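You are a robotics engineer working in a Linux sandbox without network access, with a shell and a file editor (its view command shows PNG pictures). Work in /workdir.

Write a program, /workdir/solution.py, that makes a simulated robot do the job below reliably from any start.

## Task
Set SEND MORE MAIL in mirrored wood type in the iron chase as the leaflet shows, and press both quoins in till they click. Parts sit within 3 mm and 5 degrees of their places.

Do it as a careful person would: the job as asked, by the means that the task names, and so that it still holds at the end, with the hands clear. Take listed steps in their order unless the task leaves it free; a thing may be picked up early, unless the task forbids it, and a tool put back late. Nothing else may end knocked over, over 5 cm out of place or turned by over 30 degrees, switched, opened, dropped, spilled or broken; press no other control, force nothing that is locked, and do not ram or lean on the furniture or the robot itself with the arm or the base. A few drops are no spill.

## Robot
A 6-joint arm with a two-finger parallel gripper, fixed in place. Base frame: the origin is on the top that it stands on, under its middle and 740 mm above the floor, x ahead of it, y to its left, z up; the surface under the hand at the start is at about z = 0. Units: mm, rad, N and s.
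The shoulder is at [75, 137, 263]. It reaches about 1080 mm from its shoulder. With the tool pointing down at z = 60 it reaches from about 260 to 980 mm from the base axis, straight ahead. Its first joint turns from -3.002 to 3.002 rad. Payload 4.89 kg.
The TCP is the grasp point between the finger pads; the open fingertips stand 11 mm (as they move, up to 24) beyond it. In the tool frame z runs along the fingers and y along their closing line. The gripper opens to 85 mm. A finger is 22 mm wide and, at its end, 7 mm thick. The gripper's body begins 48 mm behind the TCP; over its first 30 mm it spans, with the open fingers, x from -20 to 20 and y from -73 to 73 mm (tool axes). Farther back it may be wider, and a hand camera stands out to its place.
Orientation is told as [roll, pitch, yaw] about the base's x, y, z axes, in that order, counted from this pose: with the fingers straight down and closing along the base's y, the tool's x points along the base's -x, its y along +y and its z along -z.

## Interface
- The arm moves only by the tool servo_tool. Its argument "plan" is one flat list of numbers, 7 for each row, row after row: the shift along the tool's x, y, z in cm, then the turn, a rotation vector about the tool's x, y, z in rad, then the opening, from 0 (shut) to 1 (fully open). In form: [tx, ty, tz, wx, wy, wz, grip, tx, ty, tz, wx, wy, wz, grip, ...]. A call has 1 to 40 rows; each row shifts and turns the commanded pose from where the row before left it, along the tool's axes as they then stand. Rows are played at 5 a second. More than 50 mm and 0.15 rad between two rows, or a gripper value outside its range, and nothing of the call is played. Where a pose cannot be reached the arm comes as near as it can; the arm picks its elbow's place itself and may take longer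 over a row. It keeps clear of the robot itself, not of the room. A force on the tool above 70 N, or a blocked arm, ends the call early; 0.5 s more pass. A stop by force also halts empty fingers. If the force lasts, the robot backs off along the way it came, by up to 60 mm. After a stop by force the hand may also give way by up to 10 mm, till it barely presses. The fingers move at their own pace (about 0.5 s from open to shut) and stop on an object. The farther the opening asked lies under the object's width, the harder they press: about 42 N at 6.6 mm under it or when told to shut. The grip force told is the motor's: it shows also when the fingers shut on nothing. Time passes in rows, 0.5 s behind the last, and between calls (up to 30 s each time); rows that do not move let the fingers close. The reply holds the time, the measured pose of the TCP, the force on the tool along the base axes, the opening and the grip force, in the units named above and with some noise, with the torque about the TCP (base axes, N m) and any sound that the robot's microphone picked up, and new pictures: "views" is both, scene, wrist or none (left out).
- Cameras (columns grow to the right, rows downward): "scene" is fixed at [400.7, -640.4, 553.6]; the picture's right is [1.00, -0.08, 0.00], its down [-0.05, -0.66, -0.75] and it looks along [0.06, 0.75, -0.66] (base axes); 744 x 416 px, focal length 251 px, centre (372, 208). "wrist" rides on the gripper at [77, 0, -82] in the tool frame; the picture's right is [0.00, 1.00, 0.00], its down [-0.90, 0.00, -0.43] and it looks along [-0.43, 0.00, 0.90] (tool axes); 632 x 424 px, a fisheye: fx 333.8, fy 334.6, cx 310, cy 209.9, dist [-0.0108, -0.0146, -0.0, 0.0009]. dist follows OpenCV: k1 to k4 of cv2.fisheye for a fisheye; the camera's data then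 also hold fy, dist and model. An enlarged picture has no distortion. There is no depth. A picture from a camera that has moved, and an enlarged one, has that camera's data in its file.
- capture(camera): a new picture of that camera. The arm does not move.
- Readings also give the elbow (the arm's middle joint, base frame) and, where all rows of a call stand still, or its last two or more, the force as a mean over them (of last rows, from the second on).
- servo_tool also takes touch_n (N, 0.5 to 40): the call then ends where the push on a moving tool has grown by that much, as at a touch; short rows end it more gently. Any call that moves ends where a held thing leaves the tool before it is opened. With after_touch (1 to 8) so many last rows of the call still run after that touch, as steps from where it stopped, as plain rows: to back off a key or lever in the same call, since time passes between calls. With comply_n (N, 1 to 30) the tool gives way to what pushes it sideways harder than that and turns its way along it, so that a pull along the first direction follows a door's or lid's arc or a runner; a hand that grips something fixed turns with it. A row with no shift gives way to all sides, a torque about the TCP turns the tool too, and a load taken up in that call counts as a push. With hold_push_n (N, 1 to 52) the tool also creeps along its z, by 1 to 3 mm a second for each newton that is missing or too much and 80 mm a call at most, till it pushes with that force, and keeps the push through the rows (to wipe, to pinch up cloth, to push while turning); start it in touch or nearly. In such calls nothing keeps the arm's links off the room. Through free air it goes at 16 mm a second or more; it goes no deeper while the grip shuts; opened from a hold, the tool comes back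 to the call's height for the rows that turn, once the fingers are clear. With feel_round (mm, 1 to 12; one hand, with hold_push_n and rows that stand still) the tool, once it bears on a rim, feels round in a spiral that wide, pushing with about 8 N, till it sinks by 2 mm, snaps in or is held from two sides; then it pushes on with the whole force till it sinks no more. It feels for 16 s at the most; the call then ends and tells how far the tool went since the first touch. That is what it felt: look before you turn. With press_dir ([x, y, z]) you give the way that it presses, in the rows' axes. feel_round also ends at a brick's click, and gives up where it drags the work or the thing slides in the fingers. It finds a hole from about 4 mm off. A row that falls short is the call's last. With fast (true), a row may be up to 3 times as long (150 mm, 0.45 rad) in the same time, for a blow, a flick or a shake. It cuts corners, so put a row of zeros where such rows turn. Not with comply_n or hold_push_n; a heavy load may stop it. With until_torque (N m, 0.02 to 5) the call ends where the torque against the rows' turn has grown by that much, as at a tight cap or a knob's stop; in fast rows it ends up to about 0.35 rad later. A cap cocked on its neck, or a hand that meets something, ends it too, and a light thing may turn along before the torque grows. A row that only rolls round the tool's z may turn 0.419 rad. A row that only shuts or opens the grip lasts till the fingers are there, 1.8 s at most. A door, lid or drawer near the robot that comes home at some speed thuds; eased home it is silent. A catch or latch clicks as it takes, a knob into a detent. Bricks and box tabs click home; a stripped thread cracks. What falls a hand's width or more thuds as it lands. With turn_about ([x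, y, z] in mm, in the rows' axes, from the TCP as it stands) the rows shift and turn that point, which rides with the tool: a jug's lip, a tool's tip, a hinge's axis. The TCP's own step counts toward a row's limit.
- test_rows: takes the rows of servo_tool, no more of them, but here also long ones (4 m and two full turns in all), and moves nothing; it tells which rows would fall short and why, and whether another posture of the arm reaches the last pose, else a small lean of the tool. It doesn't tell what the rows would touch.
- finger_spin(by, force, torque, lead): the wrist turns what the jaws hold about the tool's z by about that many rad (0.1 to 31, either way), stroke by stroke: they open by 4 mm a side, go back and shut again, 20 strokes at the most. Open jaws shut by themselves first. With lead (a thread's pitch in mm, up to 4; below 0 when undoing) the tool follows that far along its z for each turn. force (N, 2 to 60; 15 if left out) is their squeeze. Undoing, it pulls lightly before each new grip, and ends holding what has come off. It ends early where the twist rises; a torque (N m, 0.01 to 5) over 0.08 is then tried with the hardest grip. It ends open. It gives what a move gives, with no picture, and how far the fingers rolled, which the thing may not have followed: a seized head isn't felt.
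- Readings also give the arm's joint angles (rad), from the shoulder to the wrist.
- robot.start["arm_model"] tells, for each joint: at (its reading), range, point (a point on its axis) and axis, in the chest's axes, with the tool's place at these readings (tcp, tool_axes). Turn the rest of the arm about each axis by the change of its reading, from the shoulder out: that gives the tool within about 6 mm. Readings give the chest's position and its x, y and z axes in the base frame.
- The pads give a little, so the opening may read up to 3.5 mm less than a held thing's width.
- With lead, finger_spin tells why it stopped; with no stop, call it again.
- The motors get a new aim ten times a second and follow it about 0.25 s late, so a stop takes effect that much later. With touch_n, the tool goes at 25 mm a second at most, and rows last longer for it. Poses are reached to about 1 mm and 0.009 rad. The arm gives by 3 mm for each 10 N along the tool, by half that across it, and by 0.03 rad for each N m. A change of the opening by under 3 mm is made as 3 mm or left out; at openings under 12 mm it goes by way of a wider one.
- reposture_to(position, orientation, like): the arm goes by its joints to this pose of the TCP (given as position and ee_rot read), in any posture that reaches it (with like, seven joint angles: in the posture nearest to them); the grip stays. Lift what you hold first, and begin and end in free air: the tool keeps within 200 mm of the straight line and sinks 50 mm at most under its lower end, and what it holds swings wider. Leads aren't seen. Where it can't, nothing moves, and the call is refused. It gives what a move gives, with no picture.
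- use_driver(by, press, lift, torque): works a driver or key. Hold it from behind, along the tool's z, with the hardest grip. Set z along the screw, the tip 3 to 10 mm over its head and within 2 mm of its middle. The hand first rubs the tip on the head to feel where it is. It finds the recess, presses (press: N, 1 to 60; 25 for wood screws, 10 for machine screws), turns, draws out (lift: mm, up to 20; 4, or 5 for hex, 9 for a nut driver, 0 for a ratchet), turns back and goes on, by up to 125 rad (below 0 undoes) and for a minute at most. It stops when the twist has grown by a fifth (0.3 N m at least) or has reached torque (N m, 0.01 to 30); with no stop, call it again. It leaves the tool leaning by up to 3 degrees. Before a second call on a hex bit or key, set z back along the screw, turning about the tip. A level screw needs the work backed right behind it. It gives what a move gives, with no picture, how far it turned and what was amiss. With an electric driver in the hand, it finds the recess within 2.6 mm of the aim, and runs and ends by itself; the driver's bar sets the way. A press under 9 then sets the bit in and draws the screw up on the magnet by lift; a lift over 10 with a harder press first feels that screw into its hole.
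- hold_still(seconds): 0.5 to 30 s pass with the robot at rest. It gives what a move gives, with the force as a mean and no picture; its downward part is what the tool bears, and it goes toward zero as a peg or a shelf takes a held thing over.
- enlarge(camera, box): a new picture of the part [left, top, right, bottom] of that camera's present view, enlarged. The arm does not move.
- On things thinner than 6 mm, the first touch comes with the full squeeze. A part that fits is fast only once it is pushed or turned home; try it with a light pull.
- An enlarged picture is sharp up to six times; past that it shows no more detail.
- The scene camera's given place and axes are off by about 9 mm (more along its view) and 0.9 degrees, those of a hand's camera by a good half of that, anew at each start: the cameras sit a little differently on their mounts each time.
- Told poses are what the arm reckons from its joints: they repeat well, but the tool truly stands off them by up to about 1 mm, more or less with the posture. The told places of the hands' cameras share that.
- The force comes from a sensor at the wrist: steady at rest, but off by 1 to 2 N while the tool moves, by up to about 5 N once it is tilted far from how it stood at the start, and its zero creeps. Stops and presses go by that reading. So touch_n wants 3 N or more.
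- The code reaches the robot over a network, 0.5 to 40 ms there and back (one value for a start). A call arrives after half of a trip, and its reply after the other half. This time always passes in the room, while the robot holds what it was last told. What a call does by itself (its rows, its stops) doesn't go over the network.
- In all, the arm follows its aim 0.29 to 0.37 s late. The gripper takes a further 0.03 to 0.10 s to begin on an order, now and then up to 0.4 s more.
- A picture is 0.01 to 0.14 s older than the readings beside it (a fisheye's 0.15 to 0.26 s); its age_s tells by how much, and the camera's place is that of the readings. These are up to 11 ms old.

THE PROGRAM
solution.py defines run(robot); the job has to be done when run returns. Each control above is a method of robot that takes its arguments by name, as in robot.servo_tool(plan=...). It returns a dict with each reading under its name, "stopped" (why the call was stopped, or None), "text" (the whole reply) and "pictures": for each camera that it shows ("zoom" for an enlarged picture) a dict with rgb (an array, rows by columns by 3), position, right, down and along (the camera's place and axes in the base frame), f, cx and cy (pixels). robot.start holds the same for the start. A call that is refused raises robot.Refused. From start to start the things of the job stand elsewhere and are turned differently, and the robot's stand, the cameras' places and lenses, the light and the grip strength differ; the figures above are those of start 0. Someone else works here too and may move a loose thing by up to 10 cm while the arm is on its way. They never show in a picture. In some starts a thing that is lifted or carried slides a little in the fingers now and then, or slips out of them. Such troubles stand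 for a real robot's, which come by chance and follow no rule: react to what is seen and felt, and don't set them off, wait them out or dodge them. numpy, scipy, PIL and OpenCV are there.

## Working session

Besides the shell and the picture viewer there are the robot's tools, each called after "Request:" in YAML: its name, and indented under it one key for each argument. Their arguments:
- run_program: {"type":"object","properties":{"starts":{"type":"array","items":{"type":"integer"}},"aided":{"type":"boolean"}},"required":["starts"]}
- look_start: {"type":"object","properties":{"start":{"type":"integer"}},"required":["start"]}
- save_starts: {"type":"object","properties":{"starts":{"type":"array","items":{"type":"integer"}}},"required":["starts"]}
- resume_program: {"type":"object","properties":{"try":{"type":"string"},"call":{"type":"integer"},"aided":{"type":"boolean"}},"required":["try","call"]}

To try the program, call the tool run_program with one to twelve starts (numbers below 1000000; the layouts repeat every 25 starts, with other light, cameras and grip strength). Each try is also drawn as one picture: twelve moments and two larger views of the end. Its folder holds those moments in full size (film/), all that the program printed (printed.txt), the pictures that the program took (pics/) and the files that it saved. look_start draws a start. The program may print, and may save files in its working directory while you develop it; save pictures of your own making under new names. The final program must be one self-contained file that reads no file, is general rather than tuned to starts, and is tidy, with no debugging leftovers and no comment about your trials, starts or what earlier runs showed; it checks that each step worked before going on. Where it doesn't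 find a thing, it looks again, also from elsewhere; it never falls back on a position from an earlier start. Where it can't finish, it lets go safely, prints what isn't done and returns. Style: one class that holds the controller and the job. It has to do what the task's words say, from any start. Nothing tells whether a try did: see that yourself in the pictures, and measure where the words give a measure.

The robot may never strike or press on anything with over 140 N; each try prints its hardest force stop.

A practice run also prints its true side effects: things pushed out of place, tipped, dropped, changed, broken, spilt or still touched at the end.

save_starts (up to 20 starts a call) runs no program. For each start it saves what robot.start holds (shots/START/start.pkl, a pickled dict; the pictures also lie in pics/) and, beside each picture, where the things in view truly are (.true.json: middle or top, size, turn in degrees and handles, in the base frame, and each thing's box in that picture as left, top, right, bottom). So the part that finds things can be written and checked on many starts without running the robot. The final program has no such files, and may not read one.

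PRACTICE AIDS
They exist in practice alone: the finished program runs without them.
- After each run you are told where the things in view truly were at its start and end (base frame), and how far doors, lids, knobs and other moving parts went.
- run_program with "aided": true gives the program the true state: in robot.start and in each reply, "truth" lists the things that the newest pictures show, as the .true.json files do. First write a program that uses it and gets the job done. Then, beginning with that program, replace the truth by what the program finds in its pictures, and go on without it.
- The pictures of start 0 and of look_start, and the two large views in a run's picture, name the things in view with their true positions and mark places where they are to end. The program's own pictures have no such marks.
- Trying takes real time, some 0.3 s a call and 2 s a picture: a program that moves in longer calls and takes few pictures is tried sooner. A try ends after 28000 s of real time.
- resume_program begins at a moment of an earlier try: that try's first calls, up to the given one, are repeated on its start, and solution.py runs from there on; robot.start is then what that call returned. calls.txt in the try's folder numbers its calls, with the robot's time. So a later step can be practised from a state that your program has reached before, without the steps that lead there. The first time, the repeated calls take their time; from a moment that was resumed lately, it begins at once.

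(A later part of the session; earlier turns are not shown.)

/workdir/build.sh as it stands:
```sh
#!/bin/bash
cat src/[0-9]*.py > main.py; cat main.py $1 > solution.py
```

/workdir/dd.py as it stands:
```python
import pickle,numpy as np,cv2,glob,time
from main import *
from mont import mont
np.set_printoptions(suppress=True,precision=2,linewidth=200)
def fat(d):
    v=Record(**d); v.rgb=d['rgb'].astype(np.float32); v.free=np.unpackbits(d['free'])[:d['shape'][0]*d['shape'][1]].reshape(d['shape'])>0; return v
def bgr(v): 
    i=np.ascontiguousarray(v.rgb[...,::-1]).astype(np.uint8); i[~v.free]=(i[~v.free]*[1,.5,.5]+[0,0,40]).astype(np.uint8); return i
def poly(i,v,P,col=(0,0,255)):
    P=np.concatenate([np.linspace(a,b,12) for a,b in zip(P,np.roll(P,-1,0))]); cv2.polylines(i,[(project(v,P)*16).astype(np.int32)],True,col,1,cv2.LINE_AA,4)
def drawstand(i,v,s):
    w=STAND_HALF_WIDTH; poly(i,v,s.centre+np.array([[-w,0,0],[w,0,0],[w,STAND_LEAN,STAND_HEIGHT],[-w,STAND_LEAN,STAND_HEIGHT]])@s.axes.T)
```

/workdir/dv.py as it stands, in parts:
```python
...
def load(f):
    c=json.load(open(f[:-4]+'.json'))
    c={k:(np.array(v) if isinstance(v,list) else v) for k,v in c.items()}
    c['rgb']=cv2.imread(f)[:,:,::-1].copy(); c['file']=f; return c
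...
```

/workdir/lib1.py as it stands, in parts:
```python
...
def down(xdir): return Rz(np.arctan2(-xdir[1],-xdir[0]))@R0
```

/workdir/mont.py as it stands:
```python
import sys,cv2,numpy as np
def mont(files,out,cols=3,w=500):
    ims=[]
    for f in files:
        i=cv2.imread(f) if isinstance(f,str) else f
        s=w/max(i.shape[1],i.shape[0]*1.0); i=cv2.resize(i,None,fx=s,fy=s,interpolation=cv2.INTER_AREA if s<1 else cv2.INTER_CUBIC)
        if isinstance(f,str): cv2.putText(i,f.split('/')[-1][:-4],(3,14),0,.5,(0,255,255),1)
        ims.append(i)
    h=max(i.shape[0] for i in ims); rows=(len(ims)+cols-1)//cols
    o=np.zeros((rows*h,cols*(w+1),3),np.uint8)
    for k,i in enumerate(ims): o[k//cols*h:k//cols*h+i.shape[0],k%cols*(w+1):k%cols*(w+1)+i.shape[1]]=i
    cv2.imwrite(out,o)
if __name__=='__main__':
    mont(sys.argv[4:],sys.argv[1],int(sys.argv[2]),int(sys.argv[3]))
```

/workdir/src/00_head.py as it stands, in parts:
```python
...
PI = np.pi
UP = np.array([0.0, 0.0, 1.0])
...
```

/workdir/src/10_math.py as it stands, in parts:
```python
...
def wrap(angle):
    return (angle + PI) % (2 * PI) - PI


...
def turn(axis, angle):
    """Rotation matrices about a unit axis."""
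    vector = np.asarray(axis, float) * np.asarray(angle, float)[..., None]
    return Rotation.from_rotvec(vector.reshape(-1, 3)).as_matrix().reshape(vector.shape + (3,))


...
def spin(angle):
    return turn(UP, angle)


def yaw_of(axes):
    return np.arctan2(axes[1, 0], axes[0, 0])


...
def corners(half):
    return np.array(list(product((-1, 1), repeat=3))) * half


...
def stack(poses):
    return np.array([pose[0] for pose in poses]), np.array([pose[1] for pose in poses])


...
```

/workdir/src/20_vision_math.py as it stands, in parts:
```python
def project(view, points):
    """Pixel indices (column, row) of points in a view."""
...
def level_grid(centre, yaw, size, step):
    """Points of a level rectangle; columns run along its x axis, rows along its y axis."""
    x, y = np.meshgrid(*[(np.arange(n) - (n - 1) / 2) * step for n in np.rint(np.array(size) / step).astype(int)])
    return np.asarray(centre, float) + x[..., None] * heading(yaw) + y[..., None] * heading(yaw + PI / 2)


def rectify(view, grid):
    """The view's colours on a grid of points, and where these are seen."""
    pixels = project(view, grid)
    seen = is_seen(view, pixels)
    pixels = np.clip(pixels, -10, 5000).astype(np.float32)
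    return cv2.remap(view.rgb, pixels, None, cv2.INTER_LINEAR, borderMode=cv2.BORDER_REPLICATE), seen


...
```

View /workdir/v/a.png

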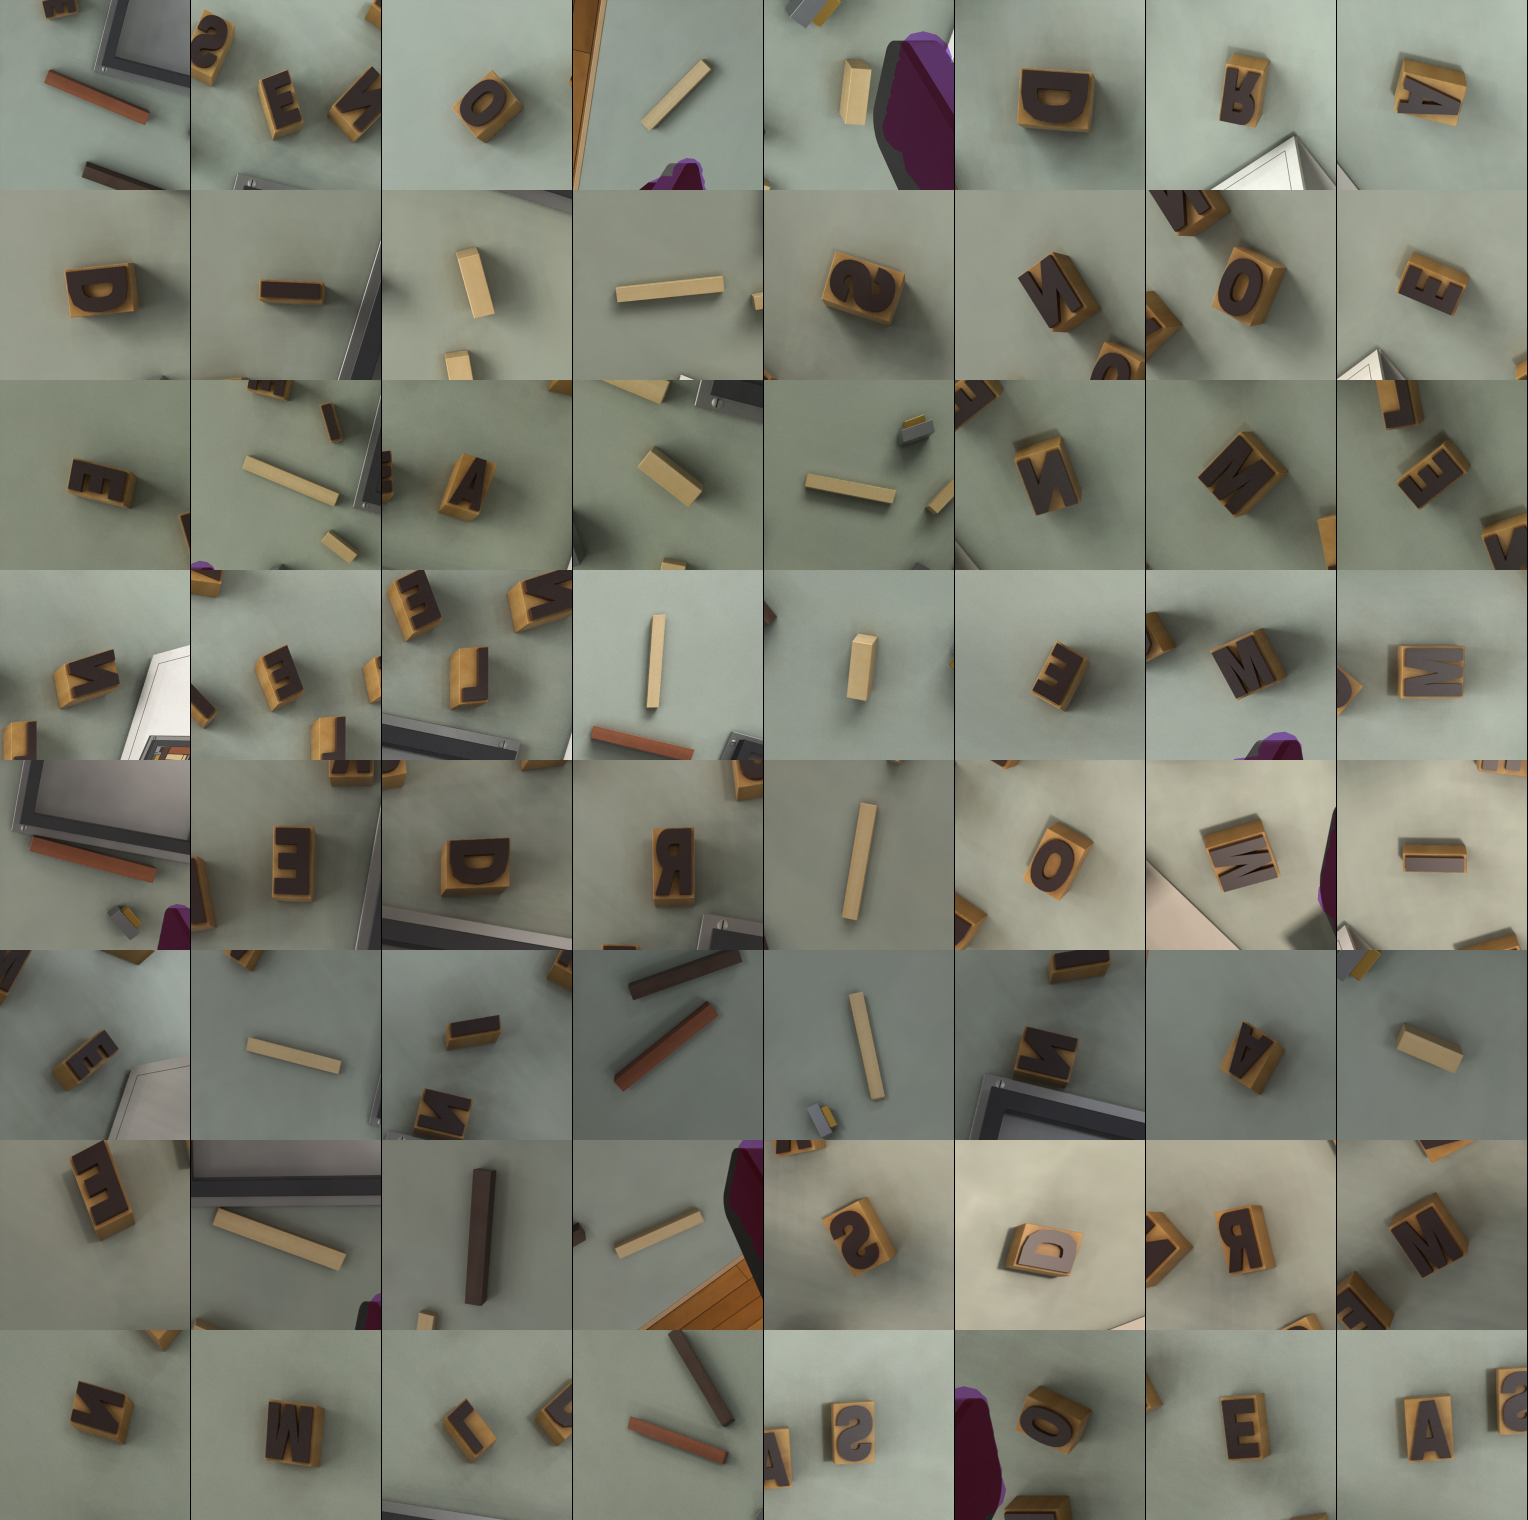

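```bash
cd /workdir; cat > t3.py <<'E'
from dd import *
RUNS=['014_start0','014_start1','014_start2','014_start3','014_start9','014_start10','013_start4','013_start7']
def items():
  for f in RUNS:
    D=pickle.load(open(f'runs/{f}/data.pkl','rb'))
    for k,d in D['views']:
        if k!='zoom': continue
        v=fat(d); t=min(D['truth'],key=lambda t:np.linalg.norm(project(v,np.array(t['centre'],float))-np.array(v.free.shape[::-1])/2))
        yield f,v,t
def tint(rgb):
    l=np.log(rgb+4); return np.stack([l[...,0]-l[...,1],l[...,1]-l[...,2],l[...,1]],-1)
if __name__=='__main__':
    G={}; pts={}
    for f,v,t in items():
        n=t['name']; c=np.array(t['centre'],float); c[2]=t['foot_top_z'][1]
        T=np.median(tint(v.rgb)[v.free][::7],0)
        if 'letter' in n:
            rgb,seen=rectify(v,level_grid(c,np.radians(t['yaw']),(48,56),.2)); x=tint(cv2.GaussianBlur(rgb,(0,0),1))-T
            G.setdefault(n[7],[]).append((x,np.linalg.norm((v.position-c)[:2])/v.position[2]))
        else:
            sz=(100,9) if 'reglet' in n else (9,30) if 'spacer' in n else (10,120) if 'side' in n else (110,10)
            rgb,seen=rectify(v,level_grid(c,np.radians(t['yaw']),sz,.5)); pts.setdefault(n,[]).append(np.median((tint(rgb)-T).reshape(-1,3),0))
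        x=(tint(cv2.GaussianBlur(v.rgb,(0,0),2))-T)[v.free]; x=x[np.hypot(x[:,0],x[:,1])<.09]; pts.setdefault('table99',[]).append(np.percentile(abs(x),98,axis=0)); pts.setdefault('T',[]).append(T)
    ims=[];out={}
    for L,xs in G.items():
        ink=[np.clip((x[...,0]>.07)*1.,0,1)*np.clip((.3-x[...,1])/.15+.5,0,1)*np.clip((x[...,0]-.02)/.06,0,1) for x,_ in xs]
        ref=np.mean(ink,0).astype(np.float32)
        for it in range(3):
            al=[];Ws=[]
            for i in ink:
                W=np.eye(2,3,dtype=np.float32); _,W=cv2.findTransformECC(cv2.GaussianBlur(ref,(0,0),3),cv2.GaussianBlur(i.astype(np.float32),(0,0),3),W,cv2.MOTION_EUCLIDEAN); Ws.append(W)
                al.append(cv2.warpAffine(i.astype(np.float32),W,i.shape[::-1],flags=cv2.INTER_LINEAR|cv2.WARP_INVERSE_MAP))
            ref=np.mean(al,0).astype(np.float32)
        out[L]=ref; ims.append(cv2.cvtColor((ref[::-1]*255).astype(np.uint8),cv2.COLOR_GRAY2BGR))
        for (x,_),W in zip(xs,Ws):
            x=cv2.warpAffine(x,W,ref.shape[::-1],flags=cv2.INTER_LINEAR|cv2.WARP_INVERSE_MAP)
            pts.setdefault('ink',[]).append(np.median(x[cv2.erode(ref,np.ones((7,7)))>.8],0))
            m=x[(x[...,1]>.3)&(x[...,0]>.2)]; pts.setdefault('wood',[]).append(np.median(m,0)); pts.setdefault('wood5',[]).append(np.percentile(m,10,axis=0))
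    pickle.dump(out,open('data/glyph_avg.pkl','wb')); mont(ims,'v/a.png',5,280)
    for k,a in pts.items(): a=np.array(a); print(k,len(a),a.min(0),np.median(a,0),a.max(0))
E
python3 t3.py
```

```text
side furniture strip 8 [ 0.48  0.19 -0.74] [ 0.52  0.24 -0.69] [ 0.55  0.28 -0.58]
table99 122 [0.01 0.01 0.14] [0.03 0.04 0.46] [0.07 0.08 1.3 ]
T 122 [-0.07  0.06  4.58] [-0.03  0.11  4.95] [0.03 0.16 5.21]
thin reglet strip 16 [0.16 0.17 0.07] [0.17 0.19 0.09] [0.17 0.2  0.18]
blank spacer 8 [0.18 0.22 0.03] [0.19 0.22 0.07] [0.2  0.23 0.08]
foot furniture strip 1 [ 0.22  0.02 -0.85] [ 0.22  0.02 -0.85] [ 0.22  0.02 -0.85]
ink 89 [ 0.09 -0.09 -1.31] [ 0.2  -0.05 -1.07] [ 0.27 -0.03 -0.27]
wood 89 [ 0.24  0.33 -0.92] [ 0.3   0.39 -0.49] [0.33 0.45 0.04]
wood5 89 [ 0.22  0.31 -1.72] [ 0.27  0.32 -0.77] [ 0.3   0.38 -0.24]
```

View /workdir/v/a.png

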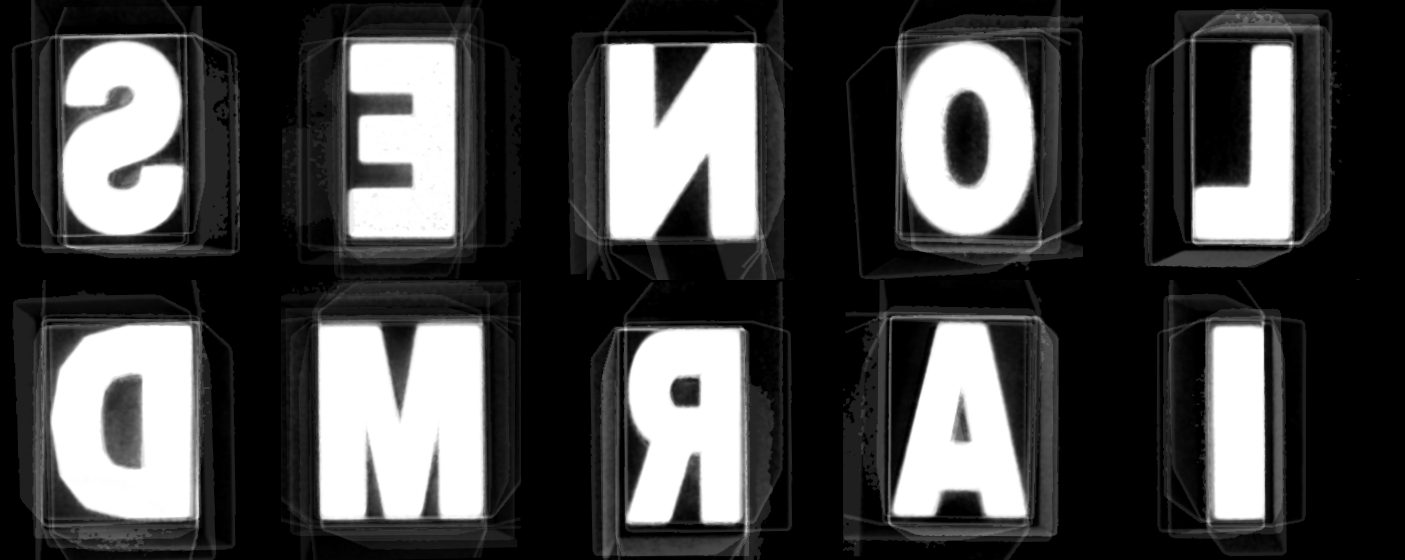

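```bash
cd /workdir
cat > t4.py <<'E'
from dd import *
G=pickle.load(open('data/glyph_avg.pkl','rb')); W=dict(S=27,E=24,N=32,D=31,M=35,O=29,R=26,A=30,I=13,L=22); ims=[]
for L in W:
    r=cv2.GaussianBlur(G[L.lower()],(0,0),.8); m=(r>.68).astype(np.uint8); m=cv2.morphologyEx(m,cv2.MORPH_OPEN,np.ones((3,3)))
    cs,h=cv2.findContours(m,cv2.RETR_CCOMP,cv2.CHAIN_APPROX_NONE); cs=sorted([c for c in cs if cv2.contourArea(c)>100],key=lambda c:-cv2.contourArea(c))
    P=cs[0][:,0]; mid=(P.min(0)+P.max(0))/2
    out=[np.round((cv2.approxPolyDP(c,2.2,True)[:,0]-mid)*.2*2).astype(int) for c in cs]
    print(L,W[L],(np.ptp(P,axis=0)+1)*.2,((mid-(np.array(m.shape[::-1])-1)/2)*.2),[o.ravel().tolist() for o in out])
    if L in 'SNO':
        f=cv2.warpAffine(r,np.array([[-1,0,2*mid[0]],[0,-1,2*mid[1]]],float),r.shape[::-1]); ims.append((np.stack([r,f,f],-1)[::-1]*255).astype(np.uint8))
mont(ims,'v/a.png',3,450)
E
python3 t4.py
```

```text
S 27 [24.  38.8] [0.6 0.4] [[-7, -39, -15, -35, -21, -28, -23, -22, -24, -6, -21, 1, -17, 5, 1, 13, 4, 17, 2, 21, -3, 21, -6, 18, -7, 13, -19, 13, -23, 14, -23, 20, -20, 28, -14, 35, -7, 38, 5, 38, 13, 35, 20, 28, 23, 21, 23, 8, 19, 1, 15, -5, 9, -8, -3, -13, -6, -15, -6, -17, -4, -20, 2, -21, 5, -19, 8, -12, 21, -11, 24, -12, 24, -19, 21, -28, 13, -36, 5, -39]]
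E 24 [21.2 39. ] [ 0.2 -0.1] [[-20, -38, -21, -37, -21, -21, -20, -20, 3, -19, 5, -18, 3, -9, -17, -8, -17, 8, -14, 10, 3, 10, 5, 12, 5, 16, 3, 19, -20, 20, -20, 38, -17, 39, 20, 38, 21, 37, 21, -38, 16, -39]]
N 32 [29.8 39.2] [ 0.1 -0.2] [[-28, -39, -29, 38, -12, 38, -11, 9, -10, 6, 11, 39, 29, 39, 29, -37, 27, -39, 12, -38, 11, -34, 11, -7, 9, -6, -13, -39]]
D 31 [28.4 38.8] [ 0.4 -0.4] [[-14, -35, -24, -23, -25, -19, -28, 3, -24, 22, -16, 33, -12, 35, 2, 39, 27, 39, 28, 37, 28, 18, 28, -37, 25, -39, 2, -39], [2, -19, 8, -18, 8, 17, 7, 19, -3, 17, -7, 12, -8, 5, -7, -11, -3, -17]]
M 35 [33.  39.2] [ 0.1 -0.4] [[-32, -39, -33, 38, -10, 39, -9, 37, -2, 7, 0, 3, 6, 38, 8, 39, 31, 39, 32, 37, 32, 25, 32, -38, 16, -38, 14, -10, 7, -38, -6, -38, -13, -9, -15, -38]]
O 29 [26.6 38.6] [0.9 0.3] [[-4, -38, -14, -34, -20, -28, -23, -22, -26, -12, -26, 10, -23, 22, -17, 31, -8, 38, 3, 38, 8, 37, 15, 33, 22, 23, 26, 12, 26, -9, 24, -20, 19, -29, 15, -33, 6, -38], [-1, -20, 3, -19, 6, -16, 9, -6, 9, 7, 7, 13, 3, 19, 0, 20, -3, 19, -7, 16, -10, 7, -8, -13, -7, -16]]
R 26 [23.  38.8] [ 0.5 -1.2] [[-23, -38, -23, -35, -14, -7, -20, 1, -22, 9, -22, 22, -18, 31, -14, 36, -9, 38, 22, 39, 22, -37, 20, -39, 7, -38, 6, -12, 3, -11, -6, -37, -8, -39], [-4, 8, 5, 7, 6, 9, 6, 20, -2, 20, -5, 17, -6, 12]]
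A 30 [26.6 39. ] [-0.7  0.1] [[26, -39, 12, -39, 10, -37, 8, -30, 4, -28, -6, -28, -11, -38, -24, -38, -26, -37, -8, 38, 8, 38, 11, 36, 26, -30], [4, -9, 4, -4, 2, 8, 0, 9, -3, -6, -2, -9]]
I 13 [10.6 38.6] [-1.1 -0.5] [[-8, -38, -10, -34, -10, 36, -8, 38, 10, 38, 10, -38]]
L 22 [20.  39.6] [-0.2 -0.8] [[-19, -37, -19, -18, 1, -17, 3, -16, 4, 37, 7, 39, 18, 39, 19, 38, 19, -36, 18, -38, 13, -39, 11, -38]]
```

View /workdir/v/a.png

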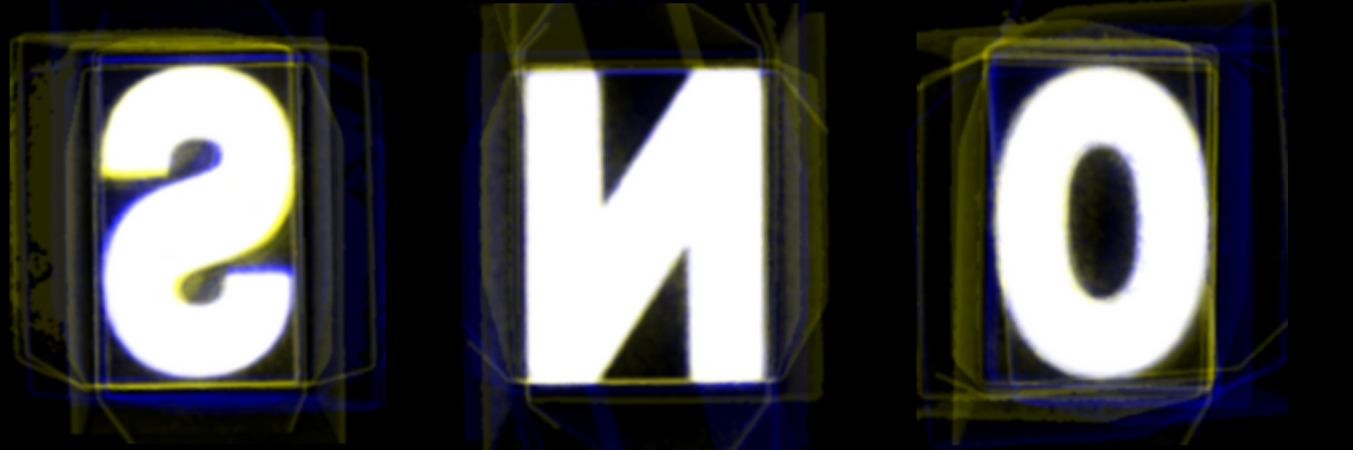

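```bash
cd /workdir; cat > src/05_kit.py <<'E'
# Tints of the materials against the table's: log of red/green, of green/blue, and of green.
TINTS = {"table": (0.0, 0.0, -0.2), "grey": (0.02, -0.14, -0.4), "wood": (0.30, 0.41, -0.5),
         "dark": (0.19, -0.03, -1.0), "pale": (0.18, 0.20, 0.05), "red": (0.50, 0.23, -0.7),
         "brass": (0.24, 0.80, -0.4)}

# The letters' widths, and the outlines of their mirrored faces as x, y pairs in half millimetres.
LETTERS = {
    "S": (27, "-7 -39 -15 -35 -21 -28 -24 -19 -24 -8 -21 0 -16 6 -8 10 1 13 4 17 2 21 -3 21 -7 18 -7 13 -23 13 "
              "-23 20 -20 28 -14 35 -7 38 0 39 6 38 13 35 20 28 23 20 23 9 20 1 15 -5 8 -9 -3 -13 -6 -16 -4 -20 "
              "1 -21 6 -19 8 -12 24 -12 24 -19 21 -28 14 -35 6 -39"),
    "E": (24, "-21 -39 -21 -20 4 -20 4 -9 -17 -9 -17 10 4 10 4 20 -21 20 -21 39 21 39 21 -39"),
    "N": (32, "-29 -39 -29 39 -11 39 -11 6 11 39 29 39 29 -39 11 -39 11 -6 -11 -39"),
    "D": (31, "-14 -35 -24 -22 -28 0 -24 22 -14 35 2 39 28 39 28 -39 2 -39, 8 -19 8 19 -3 17 -7 12 -8 0 -7 -12 -3 -17"),
    "M": (35, "-32 -39 -32 39 -8 39 0 -1 8 39 32 39 32 -39 15 -39 15 -2 6 -39 -6 -39 -15 -2 -15 -39"),
    "O": (29, "0 -39 -10 -36 -18 -29 -24 -17 -26 0 -24 17 -18 29 -10 36 0 39 10 36 18 29 24 17 26 0 24 -17 18 -29 "
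              "10 -36, 0 -20 6 -17 9 -7 9 7 6 17 0 20 -6 17 -9 7 -9 -7 -6 -17"),
    "R": (26, "-23 -39 -13 -7 -20 1 -23 10 -23 21 -18 32 -8 39 23 39 23 -39 6 -39 6 -11 3 -11 -6 -39, "
              "-4 8 6 7 6 21 -2 21 -6 15"),
    "A": (30, "27 -39 11 -39 8 -28 -8 -28 -11 -39 -27 -39 -9 39 9 39, 5 -10 0 14 -5 -10"),
    "I": (13, "-10 -39 -10 39 10 39 10 -39"),
    "L": (22, "-19 -39 -19 -18 3 -18 3 39 19 39 19 -39")}

# The other parts' sizes and materials. A quoin is a steel block with a brass key on top.
BLANKS = {"spacer": ((14, 42, 16), "pale"), "reglet": ((114, 8.5, 16), "pale"),
          "side strip": ((17, 143, 16), "red"), "foot strip": ((131, 17, 16), "dark")}
QUOIN_BODY, QUOIN_KEY = (36, 18, 14), (24, 12, 8)
TYPE_LENGTH, TYPE_BODY, TYPE_FACE = 42.0, 20.0, 3.0
LINES = (("S", "E", "N", "D"), ("M", "O", "R", "E"), ("M", "A", "I", "L", "spacer"))


E
cat > src/25_parts.py <<'E'
def describe(name):
    """A kind of part: its blocks (middle, half size, material) about the middle of its body, and its face."""
    face, upper = [], None
    if name in LETTERS:
        width, outlines = LETTERS[name]
        body, material = (width, TYPE_LENGTH, TYPE_BODY), "wood"
        upper = (width - 3, TYPE_LENGTH - 3, TYPE_FACE), "dark"
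        face = [np.array(outline.split(), float).reshape(-1, 2) / 2 for outline in outlines.split(",")]
    elif name in BLANKS:
        body, material = BLANKS[name]
    else:
        body, material, upper = QUOIN_BODY, "grey", (QUOIN_KEY, "brass")
    half = np.array(body) / 2
    blocks = [(np.zeros(3), half, material)]
    if upper:
        blocks.append((UP * (half[2] + upper[0][2] / 2), np.array(upper[0]) / 2, upper[1]))
    alike = [np.eye(3)] + [spin(PI)] * (name not in LETTERS or name in "NOI")
    if name in BLANKS:
        alike += [turn([1, 0, 0], PI), turn([0, 1, 0], PI)]
    points = np.concatenate([middle + corners(size) for middle, size, _ in blocks])
    along = np.eye(3)[half.argmax()]
    outline = np.concatenate([points] + [corners(half * (1 - along))[:, None] + np.outer(
        np.linspace(-0.8, 0.8, int(half.max() / 6)), half * along)][0].tolist())
    return Record(name=name, half=half, blocks=blocks, face=face, alike=alike, corners=points, outline=outline,
                  radius=np.linalg.norm(points, axis=1).max())


KINDS = {name: describe(name) for name in [*LETTERS, *BLANKS, "quoin"]}

# The ways to lie on a level top: upright, on either long side, on either end, and face down.
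RESTS = [np.eye(3), turn([1, 0, 0], PI / 2), turn([1, 0, 0], -PI / 2), turn([0, 1, 0], PI / 2),
         turn([0, 1, 0], -PI / 2), turn([1, 0, 0], PI)]


def usual_rests(kind):
    return {"reglet": RESTS[1:2], "quoin": RESTS[:2]}.get(kind.name, RESTS[:1])


def all_rests(kind):
    return [RESTS[k] for k in ((0, 1, 3) if kind.name in BLANKS else (0, 1, 3, 5) if kind.name == "quoin" else range(6))]


def resting(kind, axes, place, floor):
    """A part that lies above a place on a level floor."""
    return Record(kind=kind, axes=axes, centre=np.r_[place[:2], floor - (kind.corners @ axes[2]).min()])


def moved(part, shift=0.0, rotation=None):
    return Record(**{**vars(part), "centre": part.centre + shift,
                     "axes": part.axes if rotation is None else rotation @ part.axes})


def boxes_of(part):
    return [(part.centre + part.axes @ middle, part.axes, half) for middle, half, _ in part.kind.blocks]


def tint_of(rgb):
    red, green, blue = np.moveaxis(np.log(rgb + 4), -1, 0)
    return np.stack([red - green, green - blue, green], axis=-1)


def table_tint(view, expected):
    """The tint that the table has in this view's light."""
    tints = tint_of(cv2.blur(view.rgb, (5, 5))[::5, ::5][view.free[::5, ::5]])
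    off = tints - expected
    near = (np.abs(off) < [0.08, 0.09, 1.0]).all(axis=1) & (off[:, 1] - off[:, 0] > -0.07)
    return np.median(tints[near], axis=0) if near.mean() > 0.1 else expected


def make_canvas(view, centre, size, step, axes=None):
    """A view laid onto a plane, with how well each point of it matches each material, from -1 to 1."""
    axes = np.eye(3) if axes is None else axes
    span = (np.arange(int(size / step)) - int(size / step) // 2) * step
    rgb, seen = rectify(view, centre + span[:, None] * axes[:, 0] + span[:, None, None] * axes[:, 1])
    tints = tint_of(cv2.GaussianBlur(rgb, (0, 0), 0.8)) - view.tint.astype(np.float32)
    distances = np.stack([np.sqrt((tints - np.float32(tint)) ** 2 @ np.float32([1, 0.6, 0.004]))
                          for tint in TINTS.values()])
    nearest, second = np.partition(distances, 1, axis=0)[:2]
    matches = np.clip((np.where(distances == nearest, second, nearest) - distances) / 0.04, -1, 1) * seen
    return Record(eye=view.position, corner=centre + span[0] * (axes[:, 0] + axes[:, 1]), axes=axes, step=step,
                  seen=seen, matches=dict(zip(TINTS, matches.astype(np.float32))))


def on_canvas(canvas, points):
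    """Where points appear on a canvas, as (column, row)."""
    eye, local = (canvas.eye - canvas.corner) @ canvas.axes, (points - canvas.corner) @ canvas.axes
    return (eye[:2] + (local[:, :2] - eye[:2]) * (eye[2] / (eye[2] - local[:, 2:]))) / canvas.step


def paint(canvas, part, tops_only=False):
    """How a part would look on a canvas: a layer for each of its blocks, and the place of their first pixel."""
    kind = part.kind
    outline = on_canvas(canvas, part.centre + kind.corners @ part.axes.T)
    first = np.floor(outline.min(axis=0)).astype(int) - 1
    layers = np.zeros((*np.ceil(outline.max(axis=0) - first + 2).astype(int).clip(1, 2000)[::-1], 2), np.uint8)
    eye = (canvas.eye - part.centre) @ part.axes

    def fixed(points):
        return np.rint((on_canvas(canvas, part.centre + points @ part.axes.T) - first) * 16).astype(np.int32)

    for k in sorted(range(len(kind.blocks)), reverse=bool(eye[2] < kind.half[2])):
        middle, half, material = kind.blocks[k]
        points, colour = middle + corners(half), 255.0 * np.eye(2)[k]
        top = points[(points - middle) @ part.axes[2] > (half * np.abs(part.axes[2])).max() * 0.0]
        if k and kind.face and eye[2] > 0.3 * np.linalg.norm(eye):
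            for height in middle[2] + half[2] * np.array([-1, 0, 1]):
                cv2.fillPoly(layers, [fixed(np.c_[loop, np.full(len(loop), height)]) for loop in kind.face],
                             colour, cv2.LINE_AA, 4)
            continue
        if not tops_only:
            faint = 0.15 if material == "grey" else 1.0
            cv2.fillConvexPoly(layers, cv2.convexHull(fixed(points)), faint * colour, cv2.LINE_AA, 4)
        if tops_only or material == "grey":
            cv2.fillConvexPoly(layers, cv2.convexHull(fixed(top)), colour, cv2.LINE_AA, 4)
    return layers.astype(np.float32) / 255, first


def cut_out(image, first, shape):
    """The piece of an image that begins at (column, row), with zeros where it overhangs."""
    shift = np.float32([[1, 0, -first[0]], [0, 1, -first[1]]])
    return cv2.warpAffine(image, shift, shape[1::-1], flags=cv2.INTER_NEAREST)


def agreement(canvas, part, tops_only=False):
    """The area on which a canvas bears a part out less that on which it does not, and the part's whole area."""
    layers, first = paint(canvas, part, tops_only)
    score = sum(float(np.sum(layers[..., k] * cut_out(canvas.matches[material], first, layers.shape)))
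                for k, (_, _, material) in enumerate(part.kind.blocks))
    return score * canvas.step ** 2, float(layers.sum()) * canvas.step ** 2


def refine(canvas, part, shifts, pivots, reach=1.6, tops_only=False):
    """The best pose near a part's, shifting it along some directions and turning it about others."""
    best, area = agreement(canvas, part, tops_only)
    for step in reach / 2.0 ** np.arange(int(np.log2(reach / 0.1)) + 1):
        changes = [(s * step * shift, None) for shift in shifts for s in (1, -1)]
        changes += [(0.0, turn(pivot, s * step / part.kind.radius)) for pivot in pivots for s in (1, -1)]
        for _ in range(6):
            before = best
            for change in changes:
                trial = moved(part, *change)
                score, trial_area = agreement(canvas, trial, tops_only)
                if score > best:
                    part, best, area = trial, score, trial_area
            if best == before:
                break
    return Record(**{**vars(part), "score": best, "quality": best / area})


def refine_lying(canvas, part, reach=1.6, tops_only=False):
    level = part.axes.T[np.argsort(np.abs(part.axes[2]))[:2]]
    return refine(canvas, part, level, [UP], reach, tops_only)


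def identify(canvas, place, reach, floor, kinds, rests):
    """The part that best explains a level canvas within reach of a place, or None."""
    shrink = max(1, round(1.5 / canvas.step))
    coarse = Record(**{**vars(canvas), "step": canvas.step * shrink,
                       "corner": canvas.corner + (shrink - 1) / 2 * canvas.step * np.array([1, 1, 0])})
    matches = {name: cv2.resize(match, None, fx=1 / shrink, fy=1 / shrink, interpolation=cv2.INTER_AREA)
               for name, match in canvas.matches.items()}
    margin, found = int(reach / coarse.step) + 1, []
    near = np.rint(on_canvas(coarse, place[None])[0]).astype(int) - margin - 6
    amounts = {name: cut_out(match.clip(0), near, (2 * margin + 12,) * 2).sum() * coarse.step ** 2
               for name, match in matches.items()}
    for kind in kinds:
        if amounts["brass" if kind.name == "quoin" else kind.blocks[0][2]] < 12:
            continue
        for rest in rests(kind):
            trials = []
            full_turn = not any(np.allclose(spin(PI) @ rest, rest @ alike) for alike in kind.alike)
            for yaw in np.arange(0, PI * (1 + full_turn), 4.0 / kind.radius):
                part = resting(kind, spin(yaw) @ rest, place, floor)
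                layers, first = paint(coarse, part)
                scores = sum(cv2.matchTemplate(cut_out(matches[material], first - margin, tuple(np.add(layers.shape, 2 * margin))),
                                               np.ascontiguousarray(layers[..., k]), cv2.TM_CCORR)
                             for k, (_, _, material) in enumerate(kind.blocks))
                _, score, _, (column, row) = cv2.minMaxLoc(scores)
                nearer = 1 - (part.centre[2] - canvas.corner[2]) / (canvas.eye[2] - canvas.corner[2])
                trials.append((score, moved(part, np.r_[column - margin, row - margin, 0] * coarse.step * nearer)))
            found.append(max(trials, key=lambda trial: trial[0]))
    finalists = [refine_lying(canvas, part) for _, part in sorted(found, key=lambda trial: -trial[0])[:4]]
    finalists += [refine_lying(canvas, moved(part, rotation=spin(PI))) for part in finalists[:2] if part.kind.face]
    return max(finalists, key=lambda part: part.score, default=None)


E
python3 - <<'E'
s=open('src/25_parts.py').read()
s=s.replace('''    outline = np.concatenate([points] + [corners(half * (1 - along))[:, None] + np.outer(
        np.linspace(-0.8, 0.8, int(half.max() / 6)), half * along)][0].tolist())
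''','''    rings = [corners(half * (1 - along)) + t * half * along for t in np.linspace(-0.8, 0.8, int(half.max() / 6))]
    outline = np.unique(np.concatenate([points] + rings), axis=0)
''').replace("> (half * np.abs(part.axes[2])).max() * 0.0]","> 0]")
open('src/25_parts.py','w').write(s)
E
./build.sh; cat >> dd.py <<'E'
PAL=dict(table=(90,120,90),grey=(160,160,160),wood=(40,140,230),dark=(40,20,60),pale=(170,230,250),red=(30,30,200),brass=(0,255,255))
def classmap(c):
    k=np.argmax(list(c.matches.values()),0); i=np.array([PAL[n] for n in c.matches],np.uint8)[k]; i[~c.seen]=0; return i
def outline(i,c,p,col=(255,0,255)):
    l,f=paint(c,p)
    for k in (0,1):
        cs,_=cv2.findContours((l[...,k]>.1+.4*k).astype(np.uint8),cv2.RETR_LIST,cv2.CHAIN_APPROX_NONE); cv2.drawContours(i,cs,-1,col,1,offset=tuple(int(x) for x in f))
NAMES={'thin reglet strip':'reglet','blank spacer':'spacer','side furniture strip':'side strip','foot furniture strip':'foot strip'}
def kname(t): return NAMES.get(t['name'],t['name'][7].upper() if 'letter' in t['name'] else 'quoin' if 'quoin' in t['name'] else None)
E
cat > t5.py <<'E'
from t3 import *
ims=[];errs=[];T=0
for f,v,t in items():
    v.tint=table_tint(v,np.array([-.03,.11,4.9])); c=np.array(t['centre'],float); t0=time.time()
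    cv=make_canvas(v,np.r_[c[:2],12],max(t['size'])+60,.5)
    p=identify(cv,np.r_[c[:2]+[4,-5],12],14,0,KINDS.values(),usual_rests); T+=time.time()-t0
    dy=np.degrees(wrap(yaw_of(p.axes)-np.radians(t['yaw']))); 
    if len(p.kind.alike)>1: dy=(dy+90)%180-90
    e=p.centre-c; errs.append((e[0],e[1],dy,p.quality))
    bad=p.kind.name!=kname(t) or abs(dy)>2.5 or np.hypot(*e[:2])>2 or p.quality<.65
    if bad: print(f,t['name'],p.kind.name,e,round(dy,1),round(p.quality,2))
    if bad or len(errs)%12==0: i=classmap(cv); outline(i,cv,p); ims.append(i[::-1])
errs=np.array(errs); print(len(errs),T/len(errs),np.median(abs(errs),0),np.percentile(abs(errs),90,axis=0),errs[:,3].min()); mont(ims[:30],'v/a.png',6,250)
E
python3 t5.py
```

```text
014_start0 letter s block S [-0.86 -1.37 -2.  ] 3.6 0.58
014_start0 letter e block E [-1.29 -1.75 -2.  ] -1.0 0.54
014_start0 letter e block E [ 0.35 -1.69 -2.  ] -2.3 0.54
014_start0 letter l block L [ 0.36 -1.63 -2.  ] -2.9 0.63
014_start0 letter d block D [ 0.15 -1.81 -2.  ] 1.9 0.56
014_start0 letter m block M [ 1.8  -2.04 -2.  ] 0.1 0.7
014_start0 letter r block R [ 1.33 -0.13 -2.  ] -1.9 0.55
014_start0 letter m block M [ 0.62 -2.15 -2.  ] 0.6 0.57
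014_start1 letter d block D [ 0.85 -1.25 -2.  ] 1.9 0.64
014_start1 letter a block A [-2.03 -1.99 -2.  ] 1.3 0.74
014_start1 letter i block I [ 0.41 -1.45 -2.  ] -1.1 0.41
014_start1 letter l block L [-2.38 -0.21 -2.  ] -0.1 0.69
014_start1 thin reglet strip reglet [ 0.07 -3.33  0.25] -0.5 0.98
014_start1 letter s block S [-0.48 -1.89 -2.  ] 0.1 0.52
014_start1 letter e block E [-0.52 -0.48 -2.  ] -0.5 0.58
014_start1 letter m block M [ 1.04  0.3  -2.  ] 0.0 0.62
014_start2 letter e block E [-0.02 -2.03 -2.  ] -0.4 0.6
014_start2 letter o block O [ 0.09 -2.04 -2.  ] -0.9 0.64
014_start2 letter i block I [ 0.77 -1.63 -2.  ] 0.1 0.4
014_start2 letter s block S [ 1.62 -1.5  -2.  ] -0.9 0.63
014_start2 letter n block N [ 1.36  0.71 -2.  ] -0.2 0.56
014_start2 letter m block M [ 2.67 -0.74 -2.  ] -0.2 0.66
014_start2 letter r block R [ 2.43 -2.39 -2.  ] 0.8 0.63
014_start2 letter e block E [ 1.04  0.46 -2.  ] -1.3 0.61
014_start2 letter l block L [ 1.73 -0.11 -2.  ] -2.1 0.57
014_start3 letter n block N [-0.64  0.64 -2.  ] -0.1 0.57
014_start3 letter r block R [-0.34 -1.   -2.  ] -0.4 0.61
014_start3 letter e block E [-0.76  0.55 -2.  ] 0.8 0.64
014_start3 letter s block S [-0.26  1.39 -2.  ] 0.3 0.65
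014_start3 letter e block E [-0.33 -0.43 -2.  ] 2.5 0.52
014_start3 letter d block D [ 0.99 -0.48 -2.  ] -2.2 0.65
014_start3 letter m block M [ 0.39  1.23 -2.  ] 0.4 0.47
014_start3 letter a block A [ 0.99  0.19 -2.  ] -1.9 0.57
014_start9 side furniture strip side strip [ 1.63  2.92 -0.  ] -0.2 0.72
014_start9 letter s block S [ 0.67  0.56 -2.  ] 0.3 0.54
014_start9 letter e block E [ 1.2   0.95 -2.  ] 1.4 0.47
014_start9 letter d block D [-0.29  1.66 -2.  ] -0.4 0.52
014_start9 letter m block M [ 1.67  1.49 -2.  ] 0.8 0.62
014_start9 letter r block R [ 1.33  1.31 -2.  ] 0.9 0.5
014_start9 thin reglet strip reglet [-2.47  2.    0.25] 0.5 0.97
014_start9 thin reglet strip reglet [-0.58  2.63  0.25] 0.9 0.97
014_start9 blank spacer spacer [0.44 2.21 0.  ] 0.1 0.93
014_start9 letter o block O [ 1.7  3.9 -2. ] -1.4 0.63
014_start9 letter e block I [-3.53 -0.48 -2.  ] -1.0 -0.01
014_start9 letter m block M [-0.25  3.91 -2.  ] -0.8 0.57
014_start9 letter a block A [ 1.72  2.73 -2.  ] -0.1 0.51
014_start9 letter i block I [ 0.86  3.61 -2.  ] 0.4 0.62
014_start9 letter l block L [ 3.56  3.07 -2.  ] -0.6 0.64
014_start10 letter e block E [-0.54  1.51 -2.  ] -0.5 0.59
014_start10 letter n block N [-0.3   1.08 -2.  ] -0.6 0.64
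014_start10 letter d block D [ 0.12  0.8  -2.  ] -0.4 0.59
014_start10 thin reglet strip reglet [1.84 0.81 0.25] 0.4 0.99
013_start4 letter e block E [-2.06 -1.89 -2.  ] -1.9 0.61
013_start4 letter m block M [-2.59  0.96 -2.  ] -0.1 0.62
013_start4 thin reglet strip reglet [3.51 1.51 0.25] -1.0 0.97
013_start4 letter l block L [ 1.21 -1.53 -2.  ] -1.5 0.55
013_start4 foot furniture strip foot strip [ 2.9  -1.36  0.  ] -1.1 0.88
013_start4 thin reglet strip reglet [-3.16 -5.86  0.25] -1.5 0.97
013_start4 blank spacer spacer [-2.41 -2.05  0.  ] -0.0 0.95
013_start4 letter s block S [ 2.53 -3.09 -2.  ] -2.5 0.64
013_start4 letter n block N [ 1.32 -5.64 -2.  ] -1.0 0.63
013_start4 letter d block I [ 5.94 10.74 -2.  ] -4.0 -0.25
013_start4 letter o block O [ 3.02  0.33 -2.  ] -1.7 0.52
013_start4 letter r block R [ 1.69 -2.58 -2.  ] 0.5 0.57
013_start4 letter e block E [-0.21 -2.07 -2.  ] -0.1 0.48
013_start4 letter m block M [ 5.62 -1.17 -2.  ] 0.3 0.63
013_start4 letter a block A [ 4.   -0.48 -2.  ] -0.3 0.57
013_start4 letter i block I [ 4.85 -4.14 -2.  ] 0.2 0.69
013_start7 letter n block N [ 3.59 -1.81 -2.  ] -1.2 0.62
013_start7 letter d block D [-0.1  -2.14 -2.  ] -0.4 0.64
013_start7 letter m block M [ 2.47 -0.18 -2.  ] -1.3 0.74
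013_start7 thin reglet strip reglet [ 3.2  -1.14  0.25] -0.7 0.98
013_start7 letter l block L [ 1.68 -1.27 -2.  ] -0.6 0.63
013_start7 side furniture strip side strip [ 2.55 -1.89  0.  ] -0.1 0.86
013_start7 letter s block S [ 0.09  0.48 -2.  ] -2.2 0.14
013_start7 letter e block I [ 3.24  3.94 -2.  ] -2.5 0.06
013_start7 letter o block O [ 4.1   0.12 -2.  ] -2.0 0.63
013_start7 letter r block R [ 2.18  1.7  -2.  ] -1.0 0.57
013_start7 letter e block E [ 2.76  0.03 -2.  ] 0.5 0.67
013_start7 letter m block M [ 3.83 -0.38 -2.  ] -0.7 0.62
013_start7 letter a block A [ 0.5   0.68 -2.  ] -0.4 0.64
013_start7 letter i block I [ 2.84 -1.19 -2.  ] 1.5 0.41
122 0.3571217529109267 [0.86 1.18 0.56 0.65] [3.14 2.72 1.91 0.97] -0.24783898766731982
```

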